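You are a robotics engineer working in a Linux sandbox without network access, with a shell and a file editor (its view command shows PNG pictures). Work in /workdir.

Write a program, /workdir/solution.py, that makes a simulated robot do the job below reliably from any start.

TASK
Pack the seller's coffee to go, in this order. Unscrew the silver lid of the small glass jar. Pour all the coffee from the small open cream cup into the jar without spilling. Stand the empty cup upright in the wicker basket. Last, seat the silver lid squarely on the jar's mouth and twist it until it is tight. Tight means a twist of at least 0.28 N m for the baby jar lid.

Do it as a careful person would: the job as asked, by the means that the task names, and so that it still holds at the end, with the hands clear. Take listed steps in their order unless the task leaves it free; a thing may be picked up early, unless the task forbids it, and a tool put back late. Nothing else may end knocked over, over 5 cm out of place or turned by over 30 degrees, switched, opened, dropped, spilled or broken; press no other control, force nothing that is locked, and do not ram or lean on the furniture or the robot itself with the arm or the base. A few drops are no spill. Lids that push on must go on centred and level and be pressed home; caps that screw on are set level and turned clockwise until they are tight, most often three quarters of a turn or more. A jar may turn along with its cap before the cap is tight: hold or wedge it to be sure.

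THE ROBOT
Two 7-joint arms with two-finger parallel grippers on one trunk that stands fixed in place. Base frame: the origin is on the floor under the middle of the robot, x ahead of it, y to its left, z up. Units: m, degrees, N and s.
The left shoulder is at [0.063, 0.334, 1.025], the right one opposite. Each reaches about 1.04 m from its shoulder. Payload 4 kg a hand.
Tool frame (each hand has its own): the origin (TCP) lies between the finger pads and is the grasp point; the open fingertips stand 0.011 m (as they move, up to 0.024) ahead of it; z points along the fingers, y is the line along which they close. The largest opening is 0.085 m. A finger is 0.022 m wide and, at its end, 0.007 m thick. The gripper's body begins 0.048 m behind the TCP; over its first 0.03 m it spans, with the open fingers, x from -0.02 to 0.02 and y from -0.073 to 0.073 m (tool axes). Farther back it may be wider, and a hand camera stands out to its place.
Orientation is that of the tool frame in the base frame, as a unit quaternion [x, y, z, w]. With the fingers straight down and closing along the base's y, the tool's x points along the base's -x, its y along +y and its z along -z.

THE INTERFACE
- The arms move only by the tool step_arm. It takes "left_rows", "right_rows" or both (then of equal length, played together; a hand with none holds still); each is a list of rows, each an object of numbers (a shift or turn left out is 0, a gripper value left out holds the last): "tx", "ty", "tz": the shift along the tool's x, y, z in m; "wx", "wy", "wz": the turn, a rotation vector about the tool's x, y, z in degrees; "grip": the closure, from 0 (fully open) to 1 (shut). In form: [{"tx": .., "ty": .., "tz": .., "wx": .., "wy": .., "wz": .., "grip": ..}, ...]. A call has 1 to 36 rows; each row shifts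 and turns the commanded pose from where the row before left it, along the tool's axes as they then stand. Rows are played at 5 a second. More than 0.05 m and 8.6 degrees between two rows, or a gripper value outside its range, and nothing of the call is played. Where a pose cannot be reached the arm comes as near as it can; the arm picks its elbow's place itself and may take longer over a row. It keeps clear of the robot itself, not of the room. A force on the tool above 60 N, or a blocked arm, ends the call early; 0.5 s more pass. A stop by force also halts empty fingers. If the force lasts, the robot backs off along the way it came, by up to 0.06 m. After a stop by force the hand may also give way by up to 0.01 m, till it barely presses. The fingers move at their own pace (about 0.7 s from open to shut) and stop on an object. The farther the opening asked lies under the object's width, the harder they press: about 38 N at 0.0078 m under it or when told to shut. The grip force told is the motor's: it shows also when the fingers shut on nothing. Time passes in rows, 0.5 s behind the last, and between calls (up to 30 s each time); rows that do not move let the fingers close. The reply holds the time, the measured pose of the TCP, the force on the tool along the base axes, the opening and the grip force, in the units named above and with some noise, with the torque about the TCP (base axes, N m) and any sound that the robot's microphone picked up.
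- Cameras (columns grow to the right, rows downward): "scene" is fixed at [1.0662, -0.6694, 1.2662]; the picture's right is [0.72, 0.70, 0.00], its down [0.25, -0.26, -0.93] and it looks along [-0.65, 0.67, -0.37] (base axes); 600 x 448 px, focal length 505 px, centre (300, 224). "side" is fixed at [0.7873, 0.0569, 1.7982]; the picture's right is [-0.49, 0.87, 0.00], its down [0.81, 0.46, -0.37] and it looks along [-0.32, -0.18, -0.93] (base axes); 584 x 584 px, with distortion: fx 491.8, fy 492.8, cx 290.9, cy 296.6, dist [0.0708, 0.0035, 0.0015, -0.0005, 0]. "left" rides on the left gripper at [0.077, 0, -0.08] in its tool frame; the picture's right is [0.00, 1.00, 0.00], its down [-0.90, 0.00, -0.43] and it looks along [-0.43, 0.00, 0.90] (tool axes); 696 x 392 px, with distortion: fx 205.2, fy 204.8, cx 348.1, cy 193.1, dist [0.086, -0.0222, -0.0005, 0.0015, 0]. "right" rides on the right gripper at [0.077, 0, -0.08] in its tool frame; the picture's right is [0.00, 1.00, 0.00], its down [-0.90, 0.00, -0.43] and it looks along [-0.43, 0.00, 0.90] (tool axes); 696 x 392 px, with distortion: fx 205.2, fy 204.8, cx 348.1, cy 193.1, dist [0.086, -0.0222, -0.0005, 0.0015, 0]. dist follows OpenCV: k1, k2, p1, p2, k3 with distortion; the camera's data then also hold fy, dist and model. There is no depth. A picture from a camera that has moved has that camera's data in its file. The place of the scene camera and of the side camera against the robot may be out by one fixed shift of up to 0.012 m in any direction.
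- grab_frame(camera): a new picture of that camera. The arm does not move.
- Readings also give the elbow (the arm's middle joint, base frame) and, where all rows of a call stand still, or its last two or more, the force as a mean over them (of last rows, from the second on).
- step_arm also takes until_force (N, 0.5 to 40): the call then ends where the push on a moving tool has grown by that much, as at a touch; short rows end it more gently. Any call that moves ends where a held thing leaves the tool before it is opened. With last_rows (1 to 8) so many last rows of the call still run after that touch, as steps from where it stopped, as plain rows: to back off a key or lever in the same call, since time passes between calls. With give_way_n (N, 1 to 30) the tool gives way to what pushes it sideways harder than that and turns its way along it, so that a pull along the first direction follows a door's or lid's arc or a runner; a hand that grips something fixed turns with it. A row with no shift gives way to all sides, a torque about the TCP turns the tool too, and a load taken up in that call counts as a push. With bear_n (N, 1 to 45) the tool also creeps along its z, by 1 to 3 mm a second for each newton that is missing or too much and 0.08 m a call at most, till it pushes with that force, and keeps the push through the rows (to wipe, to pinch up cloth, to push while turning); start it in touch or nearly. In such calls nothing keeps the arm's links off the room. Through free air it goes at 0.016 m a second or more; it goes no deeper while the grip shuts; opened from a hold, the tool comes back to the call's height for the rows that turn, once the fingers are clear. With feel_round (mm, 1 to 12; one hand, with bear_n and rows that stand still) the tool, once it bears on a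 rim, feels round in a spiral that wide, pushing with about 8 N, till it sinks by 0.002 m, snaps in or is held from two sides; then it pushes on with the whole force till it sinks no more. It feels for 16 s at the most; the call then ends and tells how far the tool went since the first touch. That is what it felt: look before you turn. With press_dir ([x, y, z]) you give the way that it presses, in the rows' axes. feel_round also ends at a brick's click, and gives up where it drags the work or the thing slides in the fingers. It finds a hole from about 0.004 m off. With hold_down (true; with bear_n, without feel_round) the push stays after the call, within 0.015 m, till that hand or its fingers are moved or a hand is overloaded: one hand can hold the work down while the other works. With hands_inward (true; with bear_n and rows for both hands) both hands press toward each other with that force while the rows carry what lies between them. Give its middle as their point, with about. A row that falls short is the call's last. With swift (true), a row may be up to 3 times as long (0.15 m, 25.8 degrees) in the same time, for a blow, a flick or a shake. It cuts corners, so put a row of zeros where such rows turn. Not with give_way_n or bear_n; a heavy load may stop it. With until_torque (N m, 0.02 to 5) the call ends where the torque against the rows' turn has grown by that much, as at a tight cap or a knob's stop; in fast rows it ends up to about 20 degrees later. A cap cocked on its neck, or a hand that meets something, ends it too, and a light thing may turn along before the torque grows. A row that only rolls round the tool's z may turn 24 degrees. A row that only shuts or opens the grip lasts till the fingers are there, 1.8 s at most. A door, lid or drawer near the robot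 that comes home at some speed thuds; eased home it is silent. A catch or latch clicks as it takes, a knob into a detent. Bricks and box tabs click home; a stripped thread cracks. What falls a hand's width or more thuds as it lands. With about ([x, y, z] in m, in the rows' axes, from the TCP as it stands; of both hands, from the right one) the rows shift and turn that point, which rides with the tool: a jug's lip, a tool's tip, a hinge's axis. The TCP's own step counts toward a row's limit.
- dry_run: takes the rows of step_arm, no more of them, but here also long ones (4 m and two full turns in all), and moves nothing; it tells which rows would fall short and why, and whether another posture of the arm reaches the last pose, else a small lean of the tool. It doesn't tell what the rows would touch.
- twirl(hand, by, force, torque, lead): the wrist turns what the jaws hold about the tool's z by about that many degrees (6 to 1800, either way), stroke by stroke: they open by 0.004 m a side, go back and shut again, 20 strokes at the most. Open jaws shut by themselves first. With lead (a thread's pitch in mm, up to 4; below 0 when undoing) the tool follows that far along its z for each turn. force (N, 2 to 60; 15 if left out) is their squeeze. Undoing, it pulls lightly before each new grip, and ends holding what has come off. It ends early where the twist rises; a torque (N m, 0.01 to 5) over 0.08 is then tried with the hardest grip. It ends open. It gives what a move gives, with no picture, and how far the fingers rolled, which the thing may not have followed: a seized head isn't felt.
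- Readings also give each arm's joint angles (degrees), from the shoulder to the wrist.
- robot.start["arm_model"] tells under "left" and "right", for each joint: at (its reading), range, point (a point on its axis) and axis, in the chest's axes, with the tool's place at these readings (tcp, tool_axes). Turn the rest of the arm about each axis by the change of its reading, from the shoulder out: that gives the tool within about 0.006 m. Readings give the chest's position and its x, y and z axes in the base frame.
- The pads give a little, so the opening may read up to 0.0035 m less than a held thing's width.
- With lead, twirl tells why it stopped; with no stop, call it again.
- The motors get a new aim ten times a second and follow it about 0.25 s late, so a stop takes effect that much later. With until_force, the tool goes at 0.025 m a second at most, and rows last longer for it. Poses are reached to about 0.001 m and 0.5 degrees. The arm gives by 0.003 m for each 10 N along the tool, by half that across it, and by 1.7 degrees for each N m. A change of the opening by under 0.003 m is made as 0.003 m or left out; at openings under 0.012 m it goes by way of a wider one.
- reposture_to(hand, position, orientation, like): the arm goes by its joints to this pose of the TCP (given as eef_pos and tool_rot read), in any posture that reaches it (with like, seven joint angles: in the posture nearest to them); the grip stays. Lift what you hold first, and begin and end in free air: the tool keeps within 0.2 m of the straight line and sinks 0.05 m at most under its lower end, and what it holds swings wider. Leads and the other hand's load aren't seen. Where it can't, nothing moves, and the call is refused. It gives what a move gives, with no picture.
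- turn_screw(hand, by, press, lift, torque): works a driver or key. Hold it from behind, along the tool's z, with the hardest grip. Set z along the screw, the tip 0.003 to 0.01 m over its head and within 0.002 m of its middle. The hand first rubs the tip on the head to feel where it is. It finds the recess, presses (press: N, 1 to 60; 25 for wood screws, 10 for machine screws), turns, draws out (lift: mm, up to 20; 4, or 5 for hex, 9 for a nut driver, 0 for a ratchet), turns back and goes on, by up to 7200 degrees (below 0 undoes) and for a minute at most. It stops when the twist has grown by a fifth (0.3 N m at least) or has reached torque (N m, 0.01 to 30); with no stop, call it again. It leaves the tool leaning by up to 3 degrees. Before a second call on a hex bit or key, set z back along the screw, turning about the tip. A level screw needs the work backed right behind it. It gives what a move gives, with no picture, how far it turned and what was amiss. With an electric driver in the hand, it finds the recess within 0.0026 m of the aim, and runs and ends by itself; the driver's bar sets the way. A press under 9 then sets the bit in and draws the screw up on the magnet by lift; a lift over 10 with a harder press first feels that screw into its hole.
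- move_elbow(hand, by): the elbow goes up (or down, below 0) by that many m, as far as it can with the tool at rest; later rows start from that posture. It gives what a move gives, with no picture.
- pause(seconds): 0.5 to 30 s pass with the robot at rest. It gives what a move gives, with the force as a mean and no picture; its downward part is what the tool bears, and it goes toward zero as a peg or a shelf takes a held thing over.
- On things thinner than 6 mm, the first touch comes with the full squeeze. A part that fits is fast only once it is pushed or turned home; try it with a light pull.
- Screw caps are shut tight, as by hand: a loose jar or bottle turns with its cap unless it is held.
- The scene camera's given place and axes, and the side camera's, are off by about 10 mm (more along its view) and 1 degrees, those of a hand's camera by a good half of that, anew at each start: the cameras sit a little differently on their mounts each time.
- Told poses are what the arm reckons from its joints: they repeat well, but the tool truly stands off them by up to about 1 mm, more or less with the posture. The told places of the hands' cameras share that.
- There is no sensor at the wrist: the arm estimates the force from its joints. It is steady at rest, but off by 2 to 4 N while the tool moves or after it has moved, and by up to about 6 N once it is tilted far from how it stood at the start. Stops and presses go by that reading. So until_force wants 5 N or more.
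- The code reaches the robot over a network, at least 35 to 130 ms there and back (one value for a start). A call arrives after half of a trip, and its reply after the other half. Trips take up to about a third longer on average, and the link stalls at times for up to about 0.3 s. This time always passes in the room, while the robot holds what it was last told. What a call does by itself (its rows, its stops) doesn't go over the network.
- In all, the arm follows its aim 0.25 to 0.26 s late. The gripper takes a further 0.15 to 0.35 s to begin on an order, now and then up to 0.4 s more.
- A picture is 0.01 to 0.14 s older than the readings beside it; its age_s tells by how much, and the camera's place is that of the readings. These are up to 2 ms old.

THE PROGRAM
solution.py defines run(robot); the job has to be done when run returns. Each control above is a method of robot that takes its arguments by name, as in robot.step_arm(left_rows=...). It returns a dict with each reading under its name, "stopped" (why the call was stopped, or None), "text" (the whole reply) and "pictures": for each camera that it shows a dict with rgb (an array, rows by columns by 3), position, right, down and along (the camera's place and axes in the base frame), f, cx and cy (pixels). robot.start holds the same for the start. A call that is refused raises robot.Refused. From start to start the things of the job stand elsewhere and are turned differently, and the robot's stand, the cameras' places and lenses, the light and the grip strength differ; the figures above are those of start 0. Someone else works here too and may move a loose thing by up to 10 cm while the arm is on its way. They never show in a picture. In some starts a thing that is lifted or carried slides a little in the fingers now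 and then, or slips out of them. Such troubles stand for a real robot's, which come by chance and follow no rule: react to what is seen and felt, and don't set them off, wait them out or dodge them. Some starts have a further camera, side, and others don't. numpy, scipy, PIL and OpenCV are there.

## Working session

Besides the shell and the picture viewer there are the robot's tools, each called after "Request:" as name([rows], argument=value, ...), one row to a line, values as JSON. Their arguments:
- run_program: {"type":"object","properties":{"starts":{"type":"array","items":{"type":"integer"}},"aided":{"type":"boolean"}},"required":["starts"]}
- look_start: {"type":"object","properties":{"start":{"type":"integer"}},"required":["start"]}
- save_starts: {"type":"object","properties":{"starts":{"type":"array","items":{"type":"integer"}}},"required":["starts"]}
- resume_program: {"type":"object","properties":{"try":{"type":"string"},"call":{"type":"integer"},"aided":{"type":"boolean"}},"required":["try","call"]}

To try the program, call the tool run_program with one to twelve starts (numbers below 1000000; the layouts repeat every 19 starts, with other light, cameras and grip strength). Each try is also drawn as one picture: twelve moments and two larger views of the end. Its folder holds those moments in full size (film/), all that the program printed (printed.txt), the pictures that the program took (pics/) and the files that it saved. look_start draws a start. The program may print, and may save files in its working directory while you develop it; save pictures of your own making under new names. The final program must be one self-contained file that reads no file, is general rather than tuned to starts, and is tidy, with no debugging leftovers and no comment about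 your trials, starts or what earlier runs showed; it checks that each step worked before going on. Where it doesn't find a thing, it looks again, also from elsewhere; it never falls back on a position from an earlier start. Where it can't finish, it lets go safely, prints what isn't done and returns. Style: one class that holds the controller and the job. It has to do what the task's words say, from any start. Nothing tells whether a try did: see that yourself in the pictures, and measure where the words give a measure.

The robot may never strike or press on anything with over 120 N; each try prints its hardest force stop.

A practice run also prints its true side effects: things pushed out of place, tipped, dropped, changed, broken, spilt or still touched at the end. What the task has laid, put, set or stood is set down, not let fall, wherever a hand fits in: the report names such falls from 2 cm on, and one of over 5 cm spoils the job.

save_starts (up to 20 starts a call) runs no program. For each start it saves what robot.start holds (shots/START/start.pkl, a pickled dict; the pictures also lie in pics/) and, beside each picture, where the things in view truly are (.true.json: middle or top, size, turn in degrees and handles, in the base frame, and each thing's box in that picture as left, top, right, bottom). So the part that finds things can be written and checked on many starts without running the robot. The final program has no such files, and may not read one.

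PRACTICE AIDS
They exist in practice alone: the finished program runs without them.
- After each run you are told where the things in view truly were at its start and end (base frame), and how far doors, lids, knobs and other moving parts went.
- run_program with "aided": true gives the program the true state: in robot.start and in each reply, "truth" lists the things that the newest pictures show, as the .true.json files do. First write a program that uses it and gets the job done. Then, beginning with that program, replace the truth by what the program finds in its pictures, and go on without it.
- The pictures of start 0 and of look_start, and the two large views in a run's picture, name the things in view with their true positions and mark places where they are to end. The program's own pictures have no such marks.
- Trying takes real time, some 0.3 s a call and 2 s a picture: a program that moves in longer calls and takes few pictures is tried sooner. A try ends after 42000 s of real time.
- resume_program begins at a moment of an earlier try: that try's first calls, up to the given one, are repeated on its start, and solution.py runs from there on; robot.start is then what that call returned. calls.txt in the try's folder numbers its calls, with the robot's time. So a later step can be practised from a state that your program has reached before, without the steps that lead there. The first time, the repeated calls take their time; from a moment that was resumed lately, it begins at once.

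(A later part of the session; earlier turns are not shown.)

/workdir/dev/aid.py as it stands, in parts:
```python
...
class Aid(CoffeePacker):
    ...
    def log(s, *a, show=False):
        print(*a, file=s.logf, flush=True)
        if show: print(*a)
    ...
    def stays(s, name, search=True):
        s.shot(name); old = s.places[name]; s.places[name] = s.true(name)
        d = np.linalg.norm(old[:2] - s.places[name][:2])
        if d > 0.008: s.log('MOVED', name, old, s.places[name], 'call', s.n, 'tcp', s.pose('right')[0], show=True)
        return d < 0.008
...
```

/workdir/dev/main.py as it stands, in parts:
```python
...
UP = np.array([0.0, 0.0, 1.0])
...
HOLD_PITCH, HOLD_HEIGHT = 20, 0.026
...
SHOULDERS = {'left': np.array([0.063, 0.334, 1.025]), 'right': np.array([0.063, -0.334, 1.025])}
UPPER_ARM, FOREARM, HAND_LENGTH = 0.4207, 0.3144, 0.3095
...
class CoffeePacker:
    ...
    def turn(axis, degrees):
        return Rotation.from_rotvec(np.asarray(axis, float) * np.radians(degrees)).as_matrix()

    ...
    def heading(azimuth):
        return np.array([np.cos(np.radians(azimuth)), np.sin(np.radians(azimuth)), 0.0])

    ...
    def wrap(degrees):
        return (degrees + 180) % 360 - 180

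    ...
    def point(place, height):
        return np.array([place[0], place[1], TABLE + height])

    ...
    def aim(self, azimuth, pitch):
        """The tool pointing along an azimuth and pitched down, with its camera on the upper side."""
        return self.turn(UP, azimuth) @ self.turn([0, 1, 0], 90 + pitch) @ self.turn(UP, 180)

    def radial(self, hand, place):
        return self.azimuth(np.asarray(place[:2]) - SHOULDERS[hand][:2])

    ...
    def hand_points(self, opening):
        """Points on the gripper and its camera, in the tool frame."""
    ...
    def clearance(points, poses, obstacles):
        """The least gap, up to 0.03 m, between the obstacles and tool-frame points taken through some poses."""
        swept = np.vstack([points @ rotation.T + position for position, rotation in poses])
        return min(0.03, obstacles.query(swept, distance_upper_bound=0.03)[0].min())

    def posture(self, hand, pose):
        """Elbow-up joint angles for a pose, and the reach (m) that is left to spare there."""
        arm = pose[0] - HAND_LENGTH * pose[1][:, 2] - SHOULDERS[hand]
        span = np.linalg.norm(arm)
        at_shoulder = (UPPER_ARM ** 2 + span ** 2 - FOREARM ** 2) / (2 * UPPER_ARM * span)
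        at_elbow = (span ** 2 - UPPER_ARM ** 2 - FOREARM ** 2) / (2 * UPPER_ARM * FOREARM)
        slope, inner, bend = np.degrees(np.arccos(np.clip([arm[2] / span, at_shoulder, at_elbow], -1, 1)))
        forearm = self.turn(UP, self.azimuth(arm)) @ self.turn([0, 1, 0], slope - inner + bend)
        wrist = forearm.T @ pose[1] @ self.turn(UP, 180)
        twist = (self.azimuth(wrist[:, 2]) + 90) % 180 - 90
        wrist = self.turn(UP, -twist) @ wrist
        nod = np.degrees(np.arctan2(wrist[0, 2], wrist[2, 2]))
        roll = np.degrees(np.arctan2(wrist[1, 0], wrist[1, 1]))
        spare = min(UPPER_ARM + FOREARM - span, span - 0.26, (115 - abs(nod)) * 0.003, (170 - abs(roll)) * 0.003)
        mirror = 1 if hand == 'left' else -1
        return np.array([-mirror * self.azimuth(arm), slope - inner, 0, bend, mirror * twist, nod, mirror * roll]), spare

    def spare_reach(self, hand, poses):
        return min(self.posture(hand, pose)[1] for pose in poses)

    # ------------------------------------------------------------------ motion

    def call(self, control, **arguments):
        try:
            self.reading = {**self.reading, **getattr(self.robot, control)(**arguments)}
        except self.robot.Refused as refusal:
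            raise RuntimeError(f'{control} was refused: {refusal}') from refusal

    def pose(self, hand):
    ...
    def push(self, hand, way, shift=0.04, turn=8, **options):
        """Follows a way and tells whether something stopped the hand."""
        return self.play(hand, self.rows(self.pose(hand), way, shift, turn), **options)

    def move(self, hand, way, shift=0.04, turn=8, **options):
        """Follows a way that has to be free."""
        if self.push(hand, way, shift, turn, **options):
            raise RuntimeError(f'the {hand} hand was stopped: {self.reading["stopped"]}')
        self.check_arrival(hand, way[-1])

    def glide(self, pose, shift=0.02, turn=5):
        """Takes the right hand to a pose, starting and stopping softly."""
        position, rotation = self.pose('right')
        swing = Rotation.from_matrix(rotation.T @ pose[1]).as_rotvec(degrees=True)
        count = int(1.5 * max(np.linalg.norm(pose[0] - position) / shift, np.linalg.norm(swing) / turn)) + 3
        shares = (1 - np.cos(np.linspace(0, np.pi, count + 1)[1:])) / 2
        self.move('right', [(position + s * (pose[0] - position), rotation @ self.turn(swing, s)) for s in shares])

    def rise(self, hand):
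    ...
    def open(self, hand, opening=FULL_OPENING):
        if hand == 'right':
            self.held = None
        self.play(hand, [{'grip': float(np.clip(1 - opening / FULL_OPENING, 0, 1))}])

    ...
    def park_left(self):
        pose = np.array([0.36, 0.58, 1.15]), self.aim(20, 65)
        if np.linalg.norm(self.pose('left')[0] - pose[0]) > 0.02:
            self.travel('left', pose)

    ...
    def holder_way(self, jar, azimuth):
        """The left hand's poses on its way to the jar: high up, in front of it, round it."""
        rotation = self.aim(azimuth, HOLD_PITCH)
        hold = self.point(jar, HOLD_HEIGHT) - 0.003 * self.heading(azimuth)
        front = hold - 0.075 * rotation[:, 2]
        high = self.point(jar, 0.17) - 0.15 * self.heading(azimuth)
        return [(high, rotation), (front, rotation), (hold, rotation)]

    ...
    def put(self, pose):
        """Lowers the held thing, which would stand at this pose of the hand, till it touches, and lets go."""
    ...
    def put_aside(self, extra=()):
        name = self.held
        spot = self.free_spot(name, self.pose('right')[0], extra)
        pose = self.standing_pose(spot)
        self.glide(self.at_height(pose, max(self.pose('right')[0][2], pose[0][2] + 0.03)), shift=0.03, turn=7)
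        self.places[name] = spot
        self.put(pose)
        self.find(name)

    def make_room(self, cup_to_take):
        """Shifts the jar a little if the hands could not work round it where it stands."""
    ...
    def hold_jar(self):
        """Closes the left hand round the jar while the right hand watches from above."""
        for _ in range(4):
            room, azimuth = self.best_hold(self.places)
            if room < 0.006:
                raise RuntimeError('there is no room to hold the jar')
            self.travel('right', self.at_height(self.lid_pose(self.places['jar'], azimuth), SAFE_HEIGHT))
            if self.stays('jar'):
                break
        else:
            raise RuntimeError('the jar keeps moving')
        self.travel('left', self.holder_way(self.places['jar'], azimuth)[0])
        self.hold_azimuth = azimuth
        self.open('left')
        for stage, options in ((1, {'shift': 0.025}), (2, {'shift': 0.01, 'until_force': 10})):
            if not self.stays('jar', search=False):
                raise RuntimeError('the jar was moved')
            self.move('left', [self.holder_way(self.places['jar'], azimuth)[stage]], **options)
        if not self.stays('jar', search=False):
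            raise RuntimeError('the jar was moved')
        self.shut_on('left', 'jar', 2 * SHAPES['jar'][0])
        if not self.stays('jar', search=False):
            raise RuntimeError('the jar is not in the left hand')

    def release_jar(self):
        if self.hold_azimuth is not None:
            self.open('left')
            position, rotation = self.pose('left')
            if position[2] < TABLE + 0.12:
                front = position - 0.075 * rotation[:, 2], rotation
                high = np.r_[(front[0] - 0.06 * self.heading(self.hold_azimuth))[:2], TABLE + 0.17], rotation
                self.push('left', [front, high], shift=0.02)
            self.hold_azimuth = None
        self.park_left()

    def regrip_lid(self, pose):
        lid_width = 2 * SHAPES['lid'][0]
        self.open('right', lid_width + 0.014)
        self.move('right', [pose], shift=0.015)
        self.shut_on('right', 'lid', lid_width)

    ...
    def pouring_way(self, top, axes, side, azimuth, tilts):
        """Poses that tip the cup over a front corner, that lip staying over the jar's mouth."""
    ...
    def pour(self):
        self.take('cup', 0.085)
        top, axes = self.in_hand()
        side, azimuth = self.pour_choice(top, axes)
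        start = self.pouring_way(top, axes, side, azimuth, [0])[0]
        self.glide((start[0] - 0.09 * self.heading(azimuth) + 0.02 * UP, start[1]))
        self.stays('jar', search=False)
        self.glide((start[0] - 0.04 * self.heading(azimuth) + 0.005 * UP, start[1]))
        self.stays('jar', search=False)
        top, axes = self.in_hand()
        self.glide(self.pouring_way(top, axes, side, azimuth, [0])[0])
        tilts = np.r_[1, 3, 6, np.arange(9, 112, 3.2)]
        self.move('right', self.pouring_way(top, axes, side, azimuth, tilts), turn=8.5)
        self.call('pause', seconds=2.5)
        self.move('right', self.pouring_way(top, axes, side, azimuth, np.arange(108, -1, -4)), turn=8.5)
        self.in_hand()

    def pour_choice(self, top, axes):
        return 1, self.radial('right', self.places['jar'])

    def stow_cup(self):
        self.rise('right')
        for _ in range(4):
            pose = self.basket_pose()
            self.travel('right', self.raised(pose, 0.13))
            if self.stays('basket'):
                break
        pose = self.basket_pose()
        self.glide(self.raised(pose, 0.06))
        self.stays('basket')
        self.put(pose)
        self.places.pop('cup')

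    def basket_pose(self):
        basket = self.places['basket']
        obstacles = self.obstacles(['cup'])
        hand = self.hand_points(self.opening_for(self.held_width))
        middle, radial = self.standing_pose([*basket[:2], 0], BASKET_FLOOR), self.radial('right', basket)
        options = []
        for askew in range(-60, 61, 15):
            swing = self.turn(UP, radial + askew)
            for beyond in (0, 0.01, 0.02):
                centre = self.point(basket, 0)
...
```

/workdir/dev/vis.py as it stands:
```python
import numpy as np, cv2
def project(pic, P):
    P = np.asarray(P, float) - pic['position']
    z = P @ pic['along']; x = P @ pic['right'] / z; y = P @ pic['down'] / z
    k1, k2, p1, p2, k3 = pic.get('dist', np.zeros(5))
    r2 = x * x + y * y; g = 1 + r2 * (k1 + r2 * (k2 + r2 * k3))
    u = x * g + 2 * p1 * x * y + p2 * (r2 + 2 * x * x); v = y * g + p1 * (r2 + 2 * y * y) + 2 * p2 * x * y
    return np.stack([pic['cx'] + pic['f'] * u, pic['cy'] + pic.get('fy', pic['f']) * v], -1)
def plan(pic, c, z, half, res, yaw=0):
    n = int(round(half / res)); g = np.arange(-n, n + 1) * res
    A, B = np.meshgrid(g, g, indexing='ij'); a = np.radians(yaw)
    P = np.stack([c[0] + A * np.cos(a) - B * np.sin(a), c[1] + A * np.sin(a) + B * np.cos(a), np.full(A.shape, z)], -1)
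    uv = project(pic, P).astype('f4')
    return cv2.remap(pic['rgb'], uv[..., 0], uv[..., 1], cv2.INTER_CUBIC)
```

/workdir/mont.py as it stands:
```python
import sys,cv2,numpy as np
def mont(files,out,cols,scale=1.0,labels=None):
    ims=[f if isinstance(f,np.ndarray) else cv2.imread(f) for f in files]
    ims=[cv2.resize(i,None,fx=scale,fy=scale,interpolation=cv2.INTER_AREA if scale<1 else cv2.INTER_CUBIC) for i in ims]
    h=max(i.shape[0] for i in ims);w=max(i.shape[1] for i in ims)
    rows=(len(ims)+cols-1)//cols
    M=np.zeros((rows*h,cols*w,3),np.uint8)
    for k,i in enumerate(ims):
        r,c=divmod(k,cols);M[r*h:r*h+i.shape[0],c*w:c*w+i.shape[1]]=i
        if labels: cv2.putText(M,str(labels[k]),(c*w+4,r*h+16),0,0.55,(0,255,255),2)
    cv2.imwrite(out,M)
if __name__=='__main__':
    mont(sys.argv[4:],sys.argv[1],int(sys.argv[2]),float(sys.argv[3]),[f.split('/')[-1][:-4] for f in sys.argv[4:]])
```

View /workdir/v/m.png

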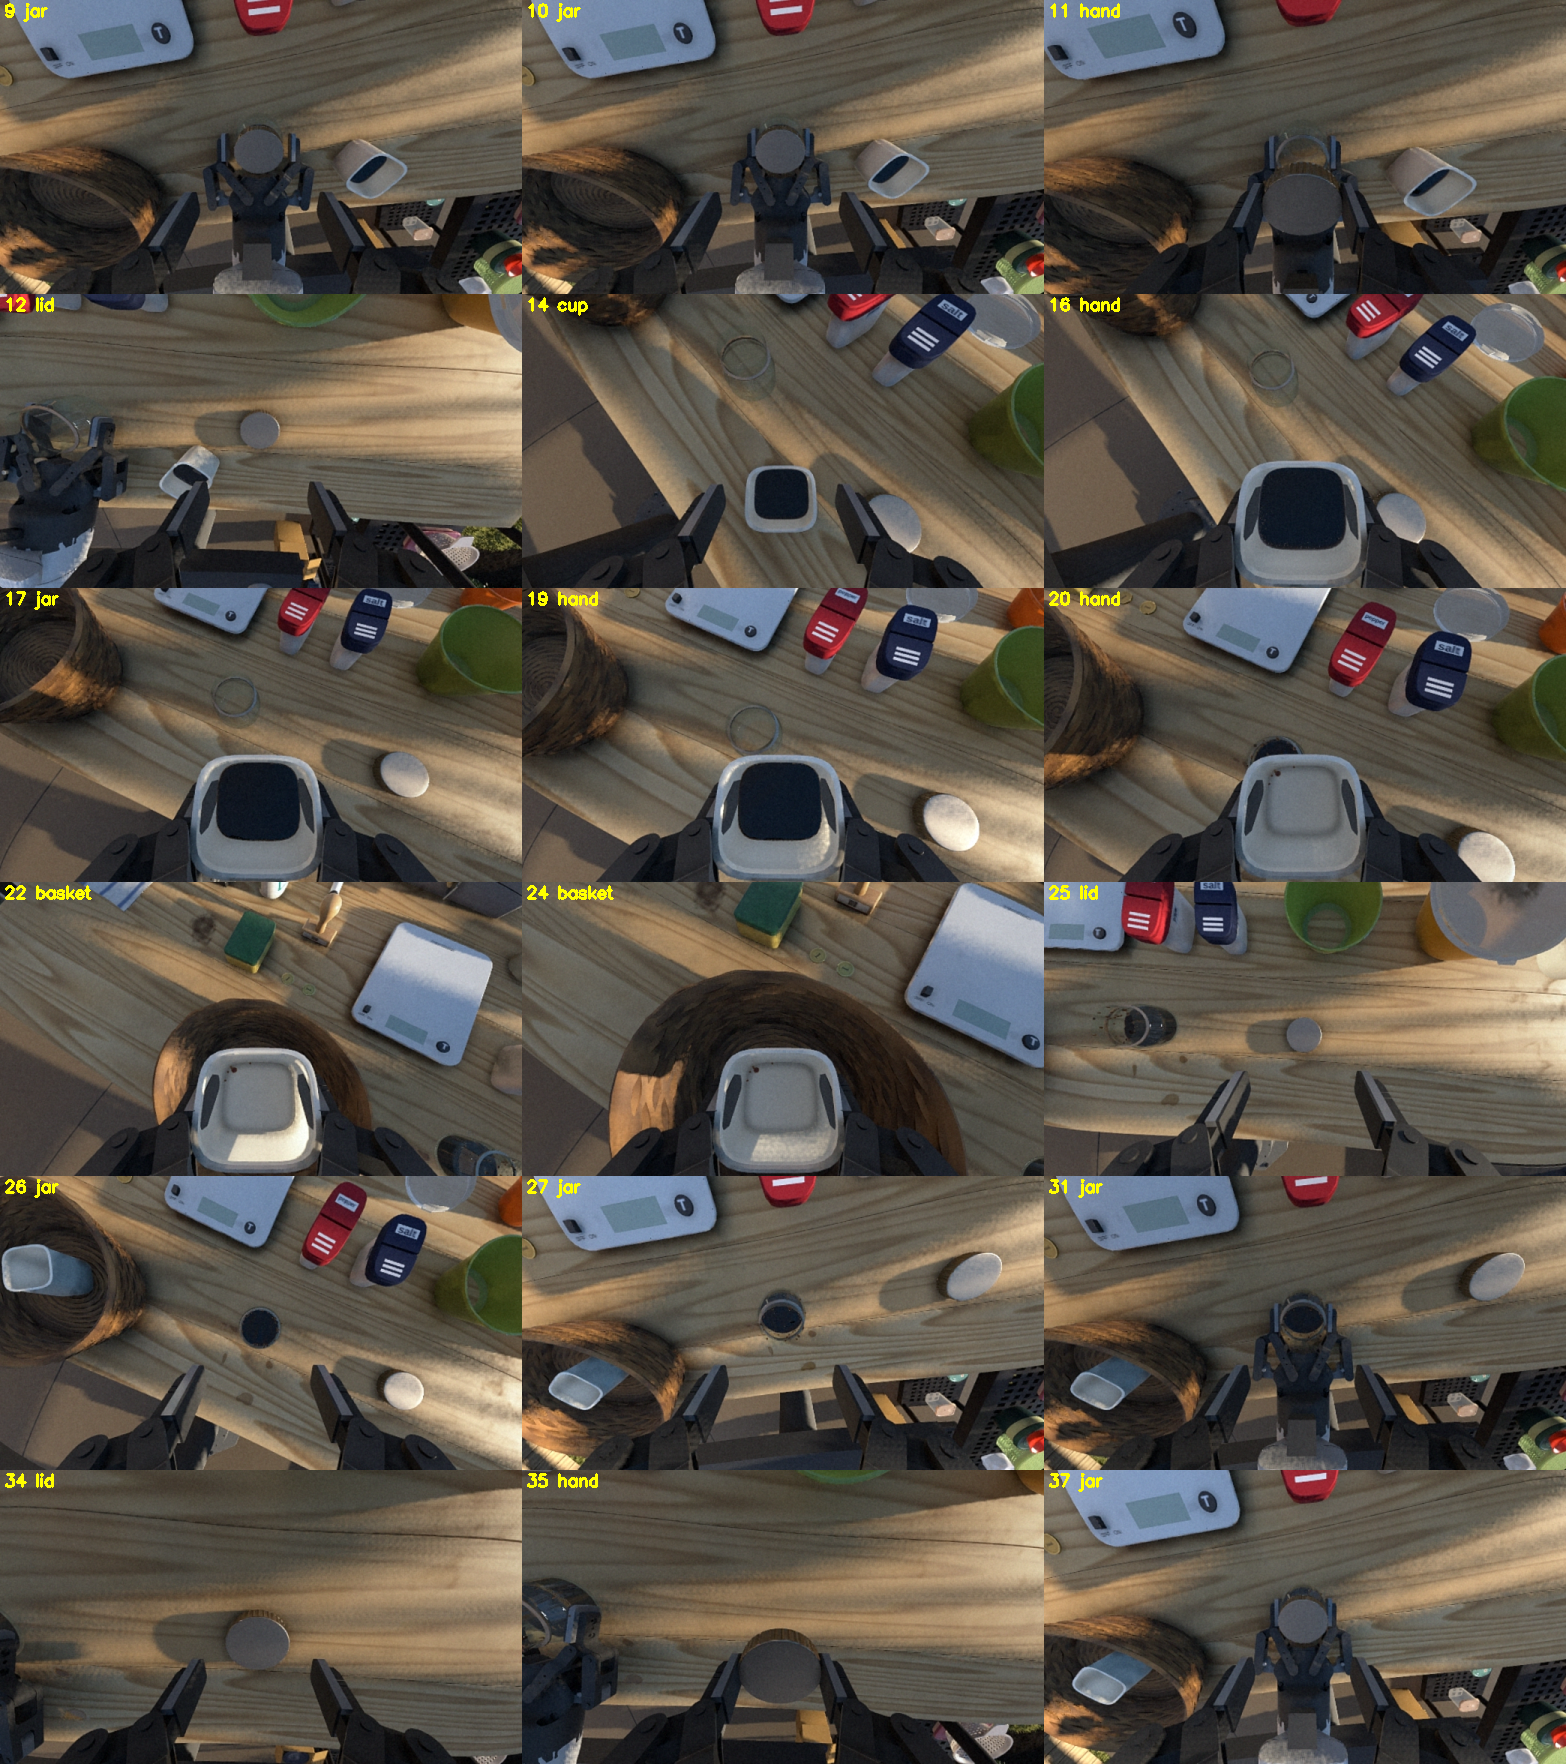

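```bash
cd /workdir; python3 - <<'E'
s=open('dev/main.py').read()
a=s.index("    def posture("); b=s.index("    # ------------------------------------------------------------------ motion")
s=s[:a]+'''    def posture(self, hand, pose, near=(0,) * 7):
        """Elbow-up joint angles for a pose, the wrist being the one next to given angles, and the reach (m) to spare."""
        mirror = 1 if hand == 'left' else -1
        arm = pose[0] - HAND_LENGTH * pose[1][:, 2] - SHOULDERS[hand]
        span = np.linalg.norm(arm)
        at_shoulder = (UPPER_ARM ** 2 + span ** 2 - FOREARM ** 2) / (2 * UPPER_ARM * span)
        at_elbow = (span ** 2 - UPPER_ARM ** 2 - FOREARM ** 2) / (2 * UPPER_ARM * FOREARM)
        slope, inner, bend = np.degrees(np.arccos(np.clip([arm[2] / span, at_shoulder, at_elbow], -1, 1)))
        forearm = self.turn(UP, self.azimuth(arm)) @ self.turn([0, 1, 0], slope - inner + bend)
        wrist = forearm.T @ pose[1] @ self.turn(UP, 180)
        twist = near[4] + self.wrap(2 * (mirror * self.azimuth(wrist[:, 2]) - near[4])) / 2
        wrist = self.turn(UP, -mirror * twist) @ wrist
        nod = np.degrees(np.arctan2(wrist[0, 2], wrist[2, 2]))
        roll = near[6] + self.wrap(mirror * self.azimuth(wrist[1, 1::-1]) - near[6])
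        joint_room = min(145 - bend, 115 - abs(nod), 172 - abs(twist), 172 - abs(roll))
        joints = np.array([-mirror * self.azimuth(arm), slope - inner, 0, bend, twist, nod, roll])
        return joints, min(UPPER_ARM + FOREARM - span, 0.002 * joint_room)

    def spare_reach(self, hand, poses):
        return min(self.posture(hand, pose)[1] for pose in poses)

'''+s[b:]
s=s.replace('''    def glide(self, pose, shift=0.02, turn=5):
        """Takes the right hand to a pose, starting and stopping softly."""
        position, rotation = self.pose('right')
''','''    def soft_way(self, pose, shift=0.02, turn=5):
        """A straight way of the right hand to a pose that starts and stops softly."""
        position, rotation = self.pose('right')
''').replace('''        self.move('right', [(position + s * (pose[0] - position), rotation @ self.turn(swing, s)) for s in shares])
''','''        return [(position + share * (pose[0] - position), rotation @ self.turn(swing, share)) for share in shares]

    def glide(self, pose, shift=0.02, turn=5):
        self.move('right', self.soft_way(pose, shift, turn))
''')
s=s.replace('''        high = self.point(jar, 0.17) - 0.15 * self.heading(azimuth)
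        return [(high, rotation), (front, rotation), (hold, rotation)]''','''        inward = min(azimuth, -10)
        high = self.point(jar, 0.17) - 0.14 * self.heading(inward)
        return [(high, self.aim(inward, HOLD_PITCH)), (front, rotation), (hold, rotation)]''')
a=s.index("    def release_jar"); b=s.index("    def regrip_lid")
s=s[:a]+'''    def release_jar(self):
        if self.hold_azimuth is not None:
            self.open('left')
            high, front, _ = self.holder_way(self.held_at, self.hold_azimuth)
            if self.pose('left')[0][2] < high[0][2] - 0.02:
                self.push('left', [front, high], shift=0.02, turn=5)
            self.hold_azimuth = None
        self.park_left()

'''+s[b:]
s=s.replace("        self.hold_azimuth = azimuth\n","        self.hold_azimuth, self.held_at = azimuth, self.places['jar']\n")
a=s.index("    def pour_choice"); b=s.index("    def stow_cup")
s=s[:a]+'''    def pour_choice(self, top, axes):
        """The corner to pour over and the hand's azimuth that keep the wrist best within its range."""
        obstacles = self.obstacles(['cup', 'jar'])
        hand = self.hand_points(self.held_width)
        options = []
        for side in (-1, 1):
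            for askew in (-50, -35, -20, 20, 35, 50):
                azimuth = self.radial('right', self.places['jar']) + askew
                pour = self.pouring_way(top, axes, side, azimuth, range(0, 113, 8))
                joints, room = self.reading['right_joint angles'], self.clearance(hand, pour[::2], obstacles)
                for pose in self.soft_way(self.backed_off(pour[0], 0.09)):
                    joints, spare = self.posture('right', pose, joints)
                    room = min(room, spare + 0.02)
                for pose in pour:
                    joints, spare = self.posture('right', pose, joints)
                    room = min(room, spare, 0.003 * abs(joints[5]))
                swing = self.wrap(azimuth - self.azimuth(self.pose('right')[1][:, 2]))
                options.append((room - 0.00005 * abs(swing), side, azimuth))
        print('pour', np.round(max(options), 3))
        return max(options)[1:]

    def backed_off(self, pose, distance):
        return pose[0] - distance * (self.heading(self.azimuth(pose[1][:, 2])) - 0.2 * UP), pose[1]

'''+s[b:]
s=s.replace("self.glide((start[0] - 0.09 * self.heading(azimuth) + 0.02 * UP, start[1]))","self.glide(self.backed_off(start, 0.09))")
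s=s.replace("self.glide((start[0] - 0.04 * self.heading(azimuth) + 0.005 * UP, start[1]))","self.glide(self.backed_off(start, 0.05))")
s=s.replace("        self.put(pose)\n        self.places.pop('cup')","        self.put(pose)\n        self.places['cup'] = self.places['basket']\n        self.stays('cup')\n        self.places.pop('cup')")
open('dev/main.py','w').write(s)
s=open('dev/aid.py').read()
s=s.replace("if d > 0.008: s.log","if d > 0.03: s.log")
open('dev/aid.py','w').write(s)
E
cat dev/main.py dev/aid.py > solution.py; python3 dev/plan_test.py | cut -c1-80 | sed -n '3p;9p;12p;16p'
```

```text
2 hold 0.017 20 cup 0.026 az -68 w 0.055 [  25   38    0  116   58   46 -143] sp
8 hold 0.029 20 cup 0.030 az 3 w 0.063 [ -8  39   0 112  37 -12 -28] spot [-0.06
11 hold 0.016 -80 cup 0.030 az 6 w 0.055 [ 40  33   0 133 -48 -27  17] spot [-0.
15 hold 0.002 -30 cup 0.024 az 96 w 0.063 [  2  55   0  73 -43  63 119] spot [-0
```

Request:
run_program(starts=[49,59,58,46,51,56], aided=true)

```text
start 49: the program ran to its end; ended at 332 s after 170 calls; force stops 0; side effects: none; picture: runs/014_start49/film.png
truly, at the start (base frame, m): baby jar middle [0.63, -0.15, 0.831], turned 180.0 degrees; snack cup middle [0.487, -0.12, 0.826], turned -174.0 degrees; wicker basket top [0.577, 0.306, 0.807], turned -180.0 degrees; baby jar lid middle [0.63, -0.15, 0.858], turned 180.0 degrees; wicker basket middle [0.577, 0.306, 0.841], turned -180.0 degrees
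truly, at the end (base frame, m): baby jar middle [0.629, -0.15, 0.831], turned -180.0 degrees; snack cup middle [0.586, 0.312, 0.833], turned -144.0 degrees; wicker basket top [0.577, 0.306, 0.807], turned -180.0 degrees; baby jar lid middle [0.629, -0.15, 0.858], turned -1.0 degrees; pepper-labeled shaker flap middle [0.766, -0.178, 0.865], turned to -0.0 degrees (shut 0.0, open 120.0); pepper-labeled shaker top middle [0.79, -0.18, 0.858], turned 175.0 degrees; salt-labeled shaker flap middle [0.77, -0.266, 0.865], turned to -0.0 degrees (shut 0.0, open 120.0); kitchen scale tare button middle [0.764, -0.07, 0.819], slid to -0.0 (shut 0.0, open 0.002); pepper-labeled shaker middle [0.79, -0.18, 0.83], turned 175.0 degrees; salt-labeled shaker top middle [0.79, -0.265, 0.858], turned -176.0 degrees; salt-labeled shaker middle [0.79, -0.265, 0.83], turned -176.0 degrees; scale power switch middle [0.764, 0.052, 0.822], slid to 0.0 (shut 0.0, open 0.008); kitchen scale middle [0.85, -0.015, 0.809], turned -90.0 degrees; serving bowl middle [0.81, -0.415, 0.83], turned 180.0 degrees; coin middle [0.76, 0.15, 0.801], turned -180.0 degrees; dial middle [0.99, -0.17, 0.848], turned to 0.0 degrees (shut 0.0, open 355.0)
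truly, parts that move: salt-labeled shaker flap turns from 0 (shut) to 120 (open) degrees: -0 at the start, -0 to -0 on the way, -0 at the end; pepper-labeled shaker flap turns from 0 (shut) to 120 (open) degrees: -0 at the start, -0 to -0 on the way, -0 at the end; kitchen scale tare button slides from 0 (shut) to 2 (open) mm: -0 at the start, -0 to -0 on the way, -0 at the end; scale power switch slides from 0 (shut) to 8 (open) mm: 0 at the start, 0 to 0 on the way, 0 at the end; dial turns from 0 (shut) to 355 (open) degrees: 0 at the start, 0 to 0 on the way, 0 at the end
pour [ 0.03   1.    -2.021]
twists [0.08, 0.03, 0.02, -0.02, -0.03, -0.05, -0.02, 0.11, 0.3, 0.38, 0.48, 1.56] 280
DONE t=332 170
tilts [1, 0, 0, 0, 0, 0, 0, 0]

start 59: the program ran to its end; ended at 319 s after 170 calls; force stops 0; side effects: none; picture: runs/014_start59/film.png
truly, at the start (base frame, m): baby jar middle [0.63, -0.15, 0.831], turned 180.0 degrees; snack cup middle [0.495, -0.339, 0.826], turned 112.0 degrees; wicker basket top [0.568, 0.055, 0.807], turned 92.0 degrees; baby jar lid middle [0.63, -0.15, 0.858], turned 180.0 degrees
truly, at the end (base frame, m): baby jar middle [0.63, -0.149, 0.831], turned -179.0 degrees; snack cup middle [0.572, 0.055, 0.833], turned -123.0 degrees; wicker basket top [0.568, 0.055, 0.807], turned 92.0 degrees; baby jar lid middle [0.63, -0.149, 0.858], turned -112.0 degrees; pepper-labeled shaker flap middle [0.766, -0.178, 0.865], turned to -0.0 degrees (shut 0.0, open 120.0); pepper-labeled shaker top middle [0.79, -0.18, 0.858], turned 175.0 degrees; salt-labeled shaker flap middle [0.77, -0.266, 0.865], turned to -0.0 degrees (shut 0.0, open 120.0); kitchen scale tare button middle [0.764, -0.07, 0.819], slid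 to -0.0 (shut 0.0, open 0.002); pepper-labeled shaker middle [0.79, -0.18, 0.83], turned 175.0 degrees; salt-labeled shaker top middle [0.79, -0.265, 0.858], turned -176.0 degrees; salt-labeled shaker middle [0.79, -0.265, 0.83], turned -176.0 degrees; wicker basket middle [0.568, 0.055, 0.841], turned 92.0 degrees; scale power switch middle [0.764, 0.052, 0.822], slid to 0.0 (shut 0.0, open 0.008); kitchen scale middle [0.85, -0.015, 0.809], turned -90.0 degrees; serving bowl middle [0.81, -0.415, 0.83], turned 180.0 degrees; coin middle [0.76, 0.15, 0.801], turned -180.0 degrees
truly, parts that move: salt-labeled shaker flap turns from 0 (shut) to 120 (open) degrees: -0 at the start, -0 to -0 on the way, -0 at the end; pepper-labeled shaker flap turns from 0 (shut) to 120 (open) degrees: -0 at the start, -0 to -0 on the way, -0 at the end; kitchen scale tare button slides from 0 (shut) to 2 (open) mm: -0 at the start, -0 to -0 on the way, -0 at the end; scale power switch slides from 0 (shut) to 8 (open) mm: 0 at the start, 0 to 0 on the way, 0 at the end; dial turns from 0 (shut) to 355 (open) degrees: 0 at the start, 0 to 0 on the way, 0 at the end
pour [ 1.000e-03  1.000e+00 -2.021e+00]
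twists [0.06, 0.05, 0.09, 0.1, 0.08, 0.02, 0.06, 0.17, 0.31, 0.47, 0.52, 0.5] 280
DONE t=319 170
tilts [0, 0, 4, 8, 8, 14, 0, 0]

start 58: the program ran to its end; ended at 318 s after 170 calls; force stops 0; side effects: none; picture: runs/014_start58/film.png
truly, at the start (base frame, m): baby jar middle [0.63, -0.1, 0.831], turned 180.0 degrees; snack cup middle [0.533, -0.411, 0.826], turned 49.0 degrees; wicker basket top [0.547, 0.383, 0.807], turned -178.0 degrees; baby jar lid middle [0.63, -0.1, 0.858], turned 180.0 degrees; wicker basket middle [0.547, 0.383, 0.841], turned -178.0 degrees; salt-labeled shaker flap middle [0.77, -0.216, 0.865], turned to -0.0 degrees (shut 0.0, open 120.0); scale power switch middle [0.764, 0.102, 0.822], slid to 0.0 (shut 0.0, open 0.008); pepper-labeled shaker flap middle [0.766, -0.128, 0.865], turned to -0.0 degrees (shut 0.0, open 120.0)
truly, at the end (base frame, m): baby jar middle [0.628, -0.099, 0.831], turned -175.0 degrees; snack cup middle [0.551, 0.389, 0.833], turned 147.0 degrees; wicker basket top [0.547, 0.383, 0.807], turned -178.0 degrees; baby jar lid middle [0.628, -0.099, 0.858], turned -111.0 degrees; pepper-labeled shaker flap middle [0.766, -0.128, 0.865], turned to -0.0 degrees (shut 0.0, open 120.0); pepper-labeled shaker top middle [0.79, -0.13, 0.858], turned 175.0 degrees; salt-labeled shaker flap middle [0.77, -0.216, 0.865], turned to -0.0 degrees (shut 0.0, open 120.0); kitchen scale tare button middle [0.764, -0.02, 0.819], slid to -0.0 (shut 0.0, open 0.002); pepper-labeled shaker middle [0.79, -0.13, 0.83], turned 175.0 degrees; salt-labeled shaker top middle [0.79, -0.215, 0.858], turned -176.0 degrees; salt-labeled shaker middle [0.79, -0.215, 0.83], turned -176.0 degrees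; scale power switch middle [0.764, 0.102, 0.822], slid to 0.0 (shut 0.0, open 0.008); kitchen scale middle [0.85, 0.035, 0.809], turned -90.0 degrees; serving bowl middle [0.81, -0.365, 0.83], turned 180.0 degrees; coin middle [0.76, 0.2, 0.801], turned -180.0 degrees; dial middle [0.99, -0.12, 0.848], turned to 0.0 degrees (shut 0.0, open 355.0)
truly, parts that move: salt-labeled shaker flap turns from 0 (shut) to 120 (open) degrees: -0 at the start, -0 to -0 on the way, -0 at the end; scale power switch slides from 0 (shut) to 8 (open) mm: 0 at the start, 0 to 0 on the way, 0 at the end; pepper-labeled shaker flap turns from 0 (shut) to 120 (open) degrees: -0 at the start, -0 to -0 on the way, -0 at the end; kitchen scale tare button slides from 0 (shut) to 2 (open) mm: -0 at the start, -0 to -0 on the way, -0 at the end; dial turns from 0 (shut) to 355 (open) degrees: 0 at the start, 0 to 0 on the way, 0 at the end
pour [  0.029   1.    -27.574]
twists [0.08, 0.03, 0.1, 0.06, 0.04, 0.11, 0.14, 0.18, 0.29, 0.5, 0.52, 0.72] 280
DONE t=318 170
tilts [1, 0, 0, 6, 6, 6, 0, 0]

start 46: the program ran to its end; ended at 309 s after 170 calls; force stops 0; side effects: none; picture: runs/014_start46/film.png
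truly, at the start (base frame, m): baby jar middle [0.63, -0.1, 0.831], turned 180.0 degrees; snack cup middle [0.665, -0.384, 0.826], turned 93.0 degrees; wicker basket top [0.569, 0.1, 0.807], turned 161.0 degrees; wicker basket middle [0.569, 0.1, 0.841], turned 161.0 degrees; baby jar lid middle [0.63, -0.1, 0.858], turned 180.0 degrees; scale power switch middle [0.764, 0.102, 0.822], slid to 0.0 (shut 0.0, open 0.008); kitchen scale tare button middle [0.764, -0.02, 0.819], slid to -0.0 (shut 0.0, open 0.002)
truly, at the end (base frame, m): baby jar middle [0.63, -0.1, 0.831], turned -177.0 degrees; snack cup middle [0.574, 0.117, 0.833], turned 160.0 degrees; wicker basket top [0.569, 0.1, 0.807], turned 161.0 degrees; baby jar lid middle [0.63, -0.1, 0.858], turned -108.0 degrees; pepper-labeled shaker flap middle [0.766, -0.128, 0.865], turned to -0.0 degrees (shut 0.0, open 120.0); pepper-labeled shaker top middle [0.79, -0.13, 0.858], turned 175.0 degrees; salt-labeled shaker flap middle [0.77, -0.217, 0.865], turned to -0.0 degrees (shut 0.0, open 120.0); pepper-labeled shaker middle [0.79, -0.13, 0.83], turned 175.0 degrees; kitchen scale tare button middle [0.764, -0.02, 0.819], slid to -0.0 (shut 0.0, open 0.002); salt-labeled shaker top middle [0.79, -0.215, 0.858], turned -176.0 degrees; salt-labeled shaker middle [0.79, -0.215, 0.83], turned -176.0 degrees; wicker basket middle [0.569, 0.1, 0.841], turned 161.0 degrees; scale power switch middle [0.764, 0.102, 0.822], slid to 0.0 (shut 0.0, open 0.008); kitchen scale middle [0.85, 0.035, 0.809], turned -90.0 degrees; serving bowl middle [0.81, -0.365, 0.83], turned 180.0 degrees; coin middle [0.76, 0.2, 0.801], turned 180.0 degrees
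truly, parts that move: scale power switch slides from 0 (shut) to 8 (open) mm: 0 at the start, 0 to 0 on the way, 0 at the end; kitchen scale tare button slides from 0 (shut) to 2 (open) mm: -0 at the start, -0 to -0 on the way, -0 at the end; salt-labeled shaker flap turns from 0 (shut) to 120 (open) degrees: -0 at the start, -0 to -0 on the way, -0 at the end; pepper-labeled shaker flap turns from 0 (shut) to 120 (open) degrees: -0 at the start, -0 to -0 on the way, -0 at the end; dial turns from 0 (shut) to 355 (open) degrees: 0 at the start, 0 to 0 on the way, 0 at the end
pour [ 2.7000e-02 -1.0000e+00  5.7426e+01]
twists [0.04, 0.1, 0.05, 0.06, -0.02, -0.14, -0.14, 0.25, 0.18, 0.44, 0.54, 0.89] 280
DONE t=309 170
tilts [0, 0, 0, 6, 6, 7, 0, 0]

start 51: the program ran to its end; ended at 311 s after 170 calls; force stops 0; side effects: none; picture: runs/014_start51/film.png
truly, at the start (base frame, m): baby jar middle [0.63, -0.05, 0.831], turned 180.0 degrees; snack cup middle [0.552, -0.369, 0.826], turned -37.0 degrees; wicker basket top [0.566, 0.19, 0.807], turned 1.0 degrees; wicker basket middle [0.566, 0.19, 0.841], turned 1.0 degrees; baby jar lid middle [0.63, -0.05, 0.858], turned 180.0 degrees; scale power switch middle [0.764, 0.152, 0.822], slid to 0.0 (shut 0.0, open 0.008)
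truly, at the end (base frame, m): baby jar middle [0.627, -0.049, 0.831], turned -176.0 degrees; snack cup middle [0.566, 0.19, 0.833], turned 1.0 degrees; wicker basket top [0.566, 0.19, 0.807], turned 1.0 degrees; baby jar lid middle [0.627, -0.049, 0.858], turned -131.0 degrees; pepper-labeled shaker flap middle [0.766, -0.078, 0.865], turned to -0.0 degrees (shut 0.0, open 120.0); pepper-labeled shaker top middle [0.79, -0.08, 0.858], turned 175.0 degrees; salt-labeled shaker flap middle [0.77, -0.167, 0.865], turned to -0.0 degrees (shut 0.0, open 120.0); kitchen scale tare button middle [0.764, 0.03, 0.819], slid to -0.0 (shut 0.0, open 0.002); pepper-labeled shaker middle [0.79, -0.08, 0.83], turned 175.0 degrees; salt-labeled shaker top middle [0.79, -0.165, 0.858], turned -176.0 degrees; salt-labeled shaker middle [0.79, -0.165, 0.83], turned -176.0 degrees; wicker basket middle [0.566, 0.19, 0.841], turned 1.0 degrees; scale power switch middle [0.764, 0.152, 0.822], slid to 0.0 (shut 0.0, open 0.008); kitchen scale middle [0.85, 0.085, 0.809], turned -90.0 degrees; serving bowl middle [0.81, -0.315, 0.83], turned 180.0 degrees; coin middle [0.76, 0.25, 0.801], turned 180.0 degrees
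truly, parts that move: scale power switch slides from 0 (shut) to 8 (open) mm: 0 at the start, 0 to 0 on the way, 0 at the end; salt-labeled shaker flap turns from 0 (shut) to 120 (open) degrees: -0 at the start, -0 to -0 on the way, -0 at the end; pepper-labeled shaker flap turns from 0 (shut) to 120 (open) degrees: -0 at the start, -0 to -0 on the way, -0 at the end; kitchen scale tare button slides from 0 (shut) to 2 (open) mm: -0 at the start, -0 to -0 on the way, -0 at the end; dial turns from 0 (shut) to 355 (open) degrees: 0 at the start, 0 to 0 on the way, 0 at the end
pour [ 0.029  1.    -8.475]
twists [0.1, 0.06, 0.09, 0.02, 0.09, 0.14, 0.07, 0.21, 0.31, 0.48, 0.58, 1.43] 280
DONE t=311 170
tilts [1, 0, 0, 0, 0, 0, 0, 0]

start 56: the program ran to its end; ended at 316 s after 169 calls; force stops 0; side effects: none; picture: runs/014_start56/film.png
truly, at the start (base frame, m): baby jar middle [0.68, -0.05, 0.831], turned 180.0 degrees; snack cup middle [0.717, -0.236, 0.826], turned -143.0 degrees; wicker basket top [0.619, 0.305, 0.807], turned -112.0 degrees; baby jar lid middle [0.68, -0.05, 0.858], turned 180.0 degrees; wicker basket middle [0.619, 0.305, 0.841], turned -112.0 degrees
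truly, at the end (base frame, m): baby jar middle [0.678, -0.049, 0.831], turned -175.0 degrees; snack cup middle [0.618, 0.296, 0.833], turned -107.0 degrees; wicker basket top [0.619, 0.305, 0.807], turned -112.0 degrees; baby jar lid middle [0.678, -0.049, 0.858], turned -132.0 degrees; pepper-labeled shaker flap middle [0.816, -0.078, 0.865], turned to -0.0 degrees (shut 0.0, open 120.0); pepper-labeled shaker top middle [0.84, -0.08, 0.858], turned 175.0 degrees; salt-labeled shaker flap middle [0.82, -0.167, 0.865], turned to -0.0 degrees (shut 0.0, open 120.0); kitchen scale tare button middle [0.814, 0.03, 0.819], slid to -0.0 (shut 0.0, open 0.002); pepper-labeled shaker middle [0.84, -0.08, 0.83], turned 175.0 degrees; salt-labeled shaker top middle [0.84, -0.165, 0.858], turned -176.0 degrees; salt-labeled shaker middle [0.84, -0.165, 0.83], turned -176.0 degrees; scale power switch middle [0.814, 0.152, 0.822], slid to 0.0 (shut 0.0, open 0.008); kitchen scale middle [0.9, 0.085, 0.809], turned -90.0 degrees; serving bowl middle [0.86, -0.315, 0.83], turned 180.0 degrees; coin middle [0.81, 0.25, 0.801], turned 180.0 degrees; dial middle [1.04, -0.07, 0.848], turned to 0.0 degrees (shut 0.0, open 355.0)
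truly, parts that move: salt-labeled shaker flap turns from 0 (shut) to 120 (open) degrees: -0 at the start, -0 to -0 on the way, -0 at the end; pepper-labeled shaker flap turns from 0 (shut) to 120 (open) degrees: -0 at the start, -0 to -0 on the way, -0 at the end; kitchen scale tare button slides from 0 (shut) to 2 (open) mm: -0 at the start, -0 to -0 on the way, -0 at the end; scale power switch slides from 0 (shut) to 8 (open) mm: 0 at the start, 0 to 0 on the way, 0 at the end; dial turns from 0 (shut) to 355 (open) degrees: 0 at the start, 0 to 0 on the way, 0 at the end
pour [ 3.0000e-02 -1.0000e+00  4.4716e+01]
twists [0.02, 0.12, 0.1, 0.1, 0.08, 0.08, 0.02, 0.08, 0.17, 0.47, 0.7, 0.63] 272
DONE t=316 169
tilts [0, 0, 0, 4, 7, 12, 0, 0]
```

```bash
cd /workdir; cp dev/main.py dev/main_v1_aided.py
cat > dev/data.py <<'E'
import pickle,glob,numpy as np,cv2,sys
sys.path.insert(0,'/workdir'); sys.path.insert(0,'/workdir/dev')
from mont import mont
from vis import project,plan
N={'jar': 'baby jar', 'lid': 'baby jar lid', 'cup': 'snack cup', 'basket': 'wicker basket'}
def runs(pat='01[2-9]'): return {f.split('/')[1]:pickle.load(open(f,'rb')) for f in sorted(glob.glob(f'runs/{pat}*/shots.pkl'))}
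E
python3 - <<'E'
exec(open('dev/data.py').read())
R=runs('014'); ims=[]
for k,S in R.items():
    for i,nm,z in ((5,'jar',.865),(10,'jar',.865),(34,'lid',.815),(14,'cup',.852),(17,'jar',.862),(18,'jar',.862),(27,'jar',.862),(28,'jar',.862),(32,'jar',.862)):
        if nm=='lid': i=[j for j,s in enumerate(S) if s['tag']=='lid'][-2]
        s=S[i]; c=s['truth'][N[nm]]['centre']
        im=plan(s['pic'],c,z,0.045,0.0005)[::-1,::-1,::-1].astype(float); im*=130/np.median(im[...,2]); ims.append(np.clip(im,0,255).astype('u1'))
mont(ims,'v/m.png',9,0.95)
E
```

```text
(no output)
```

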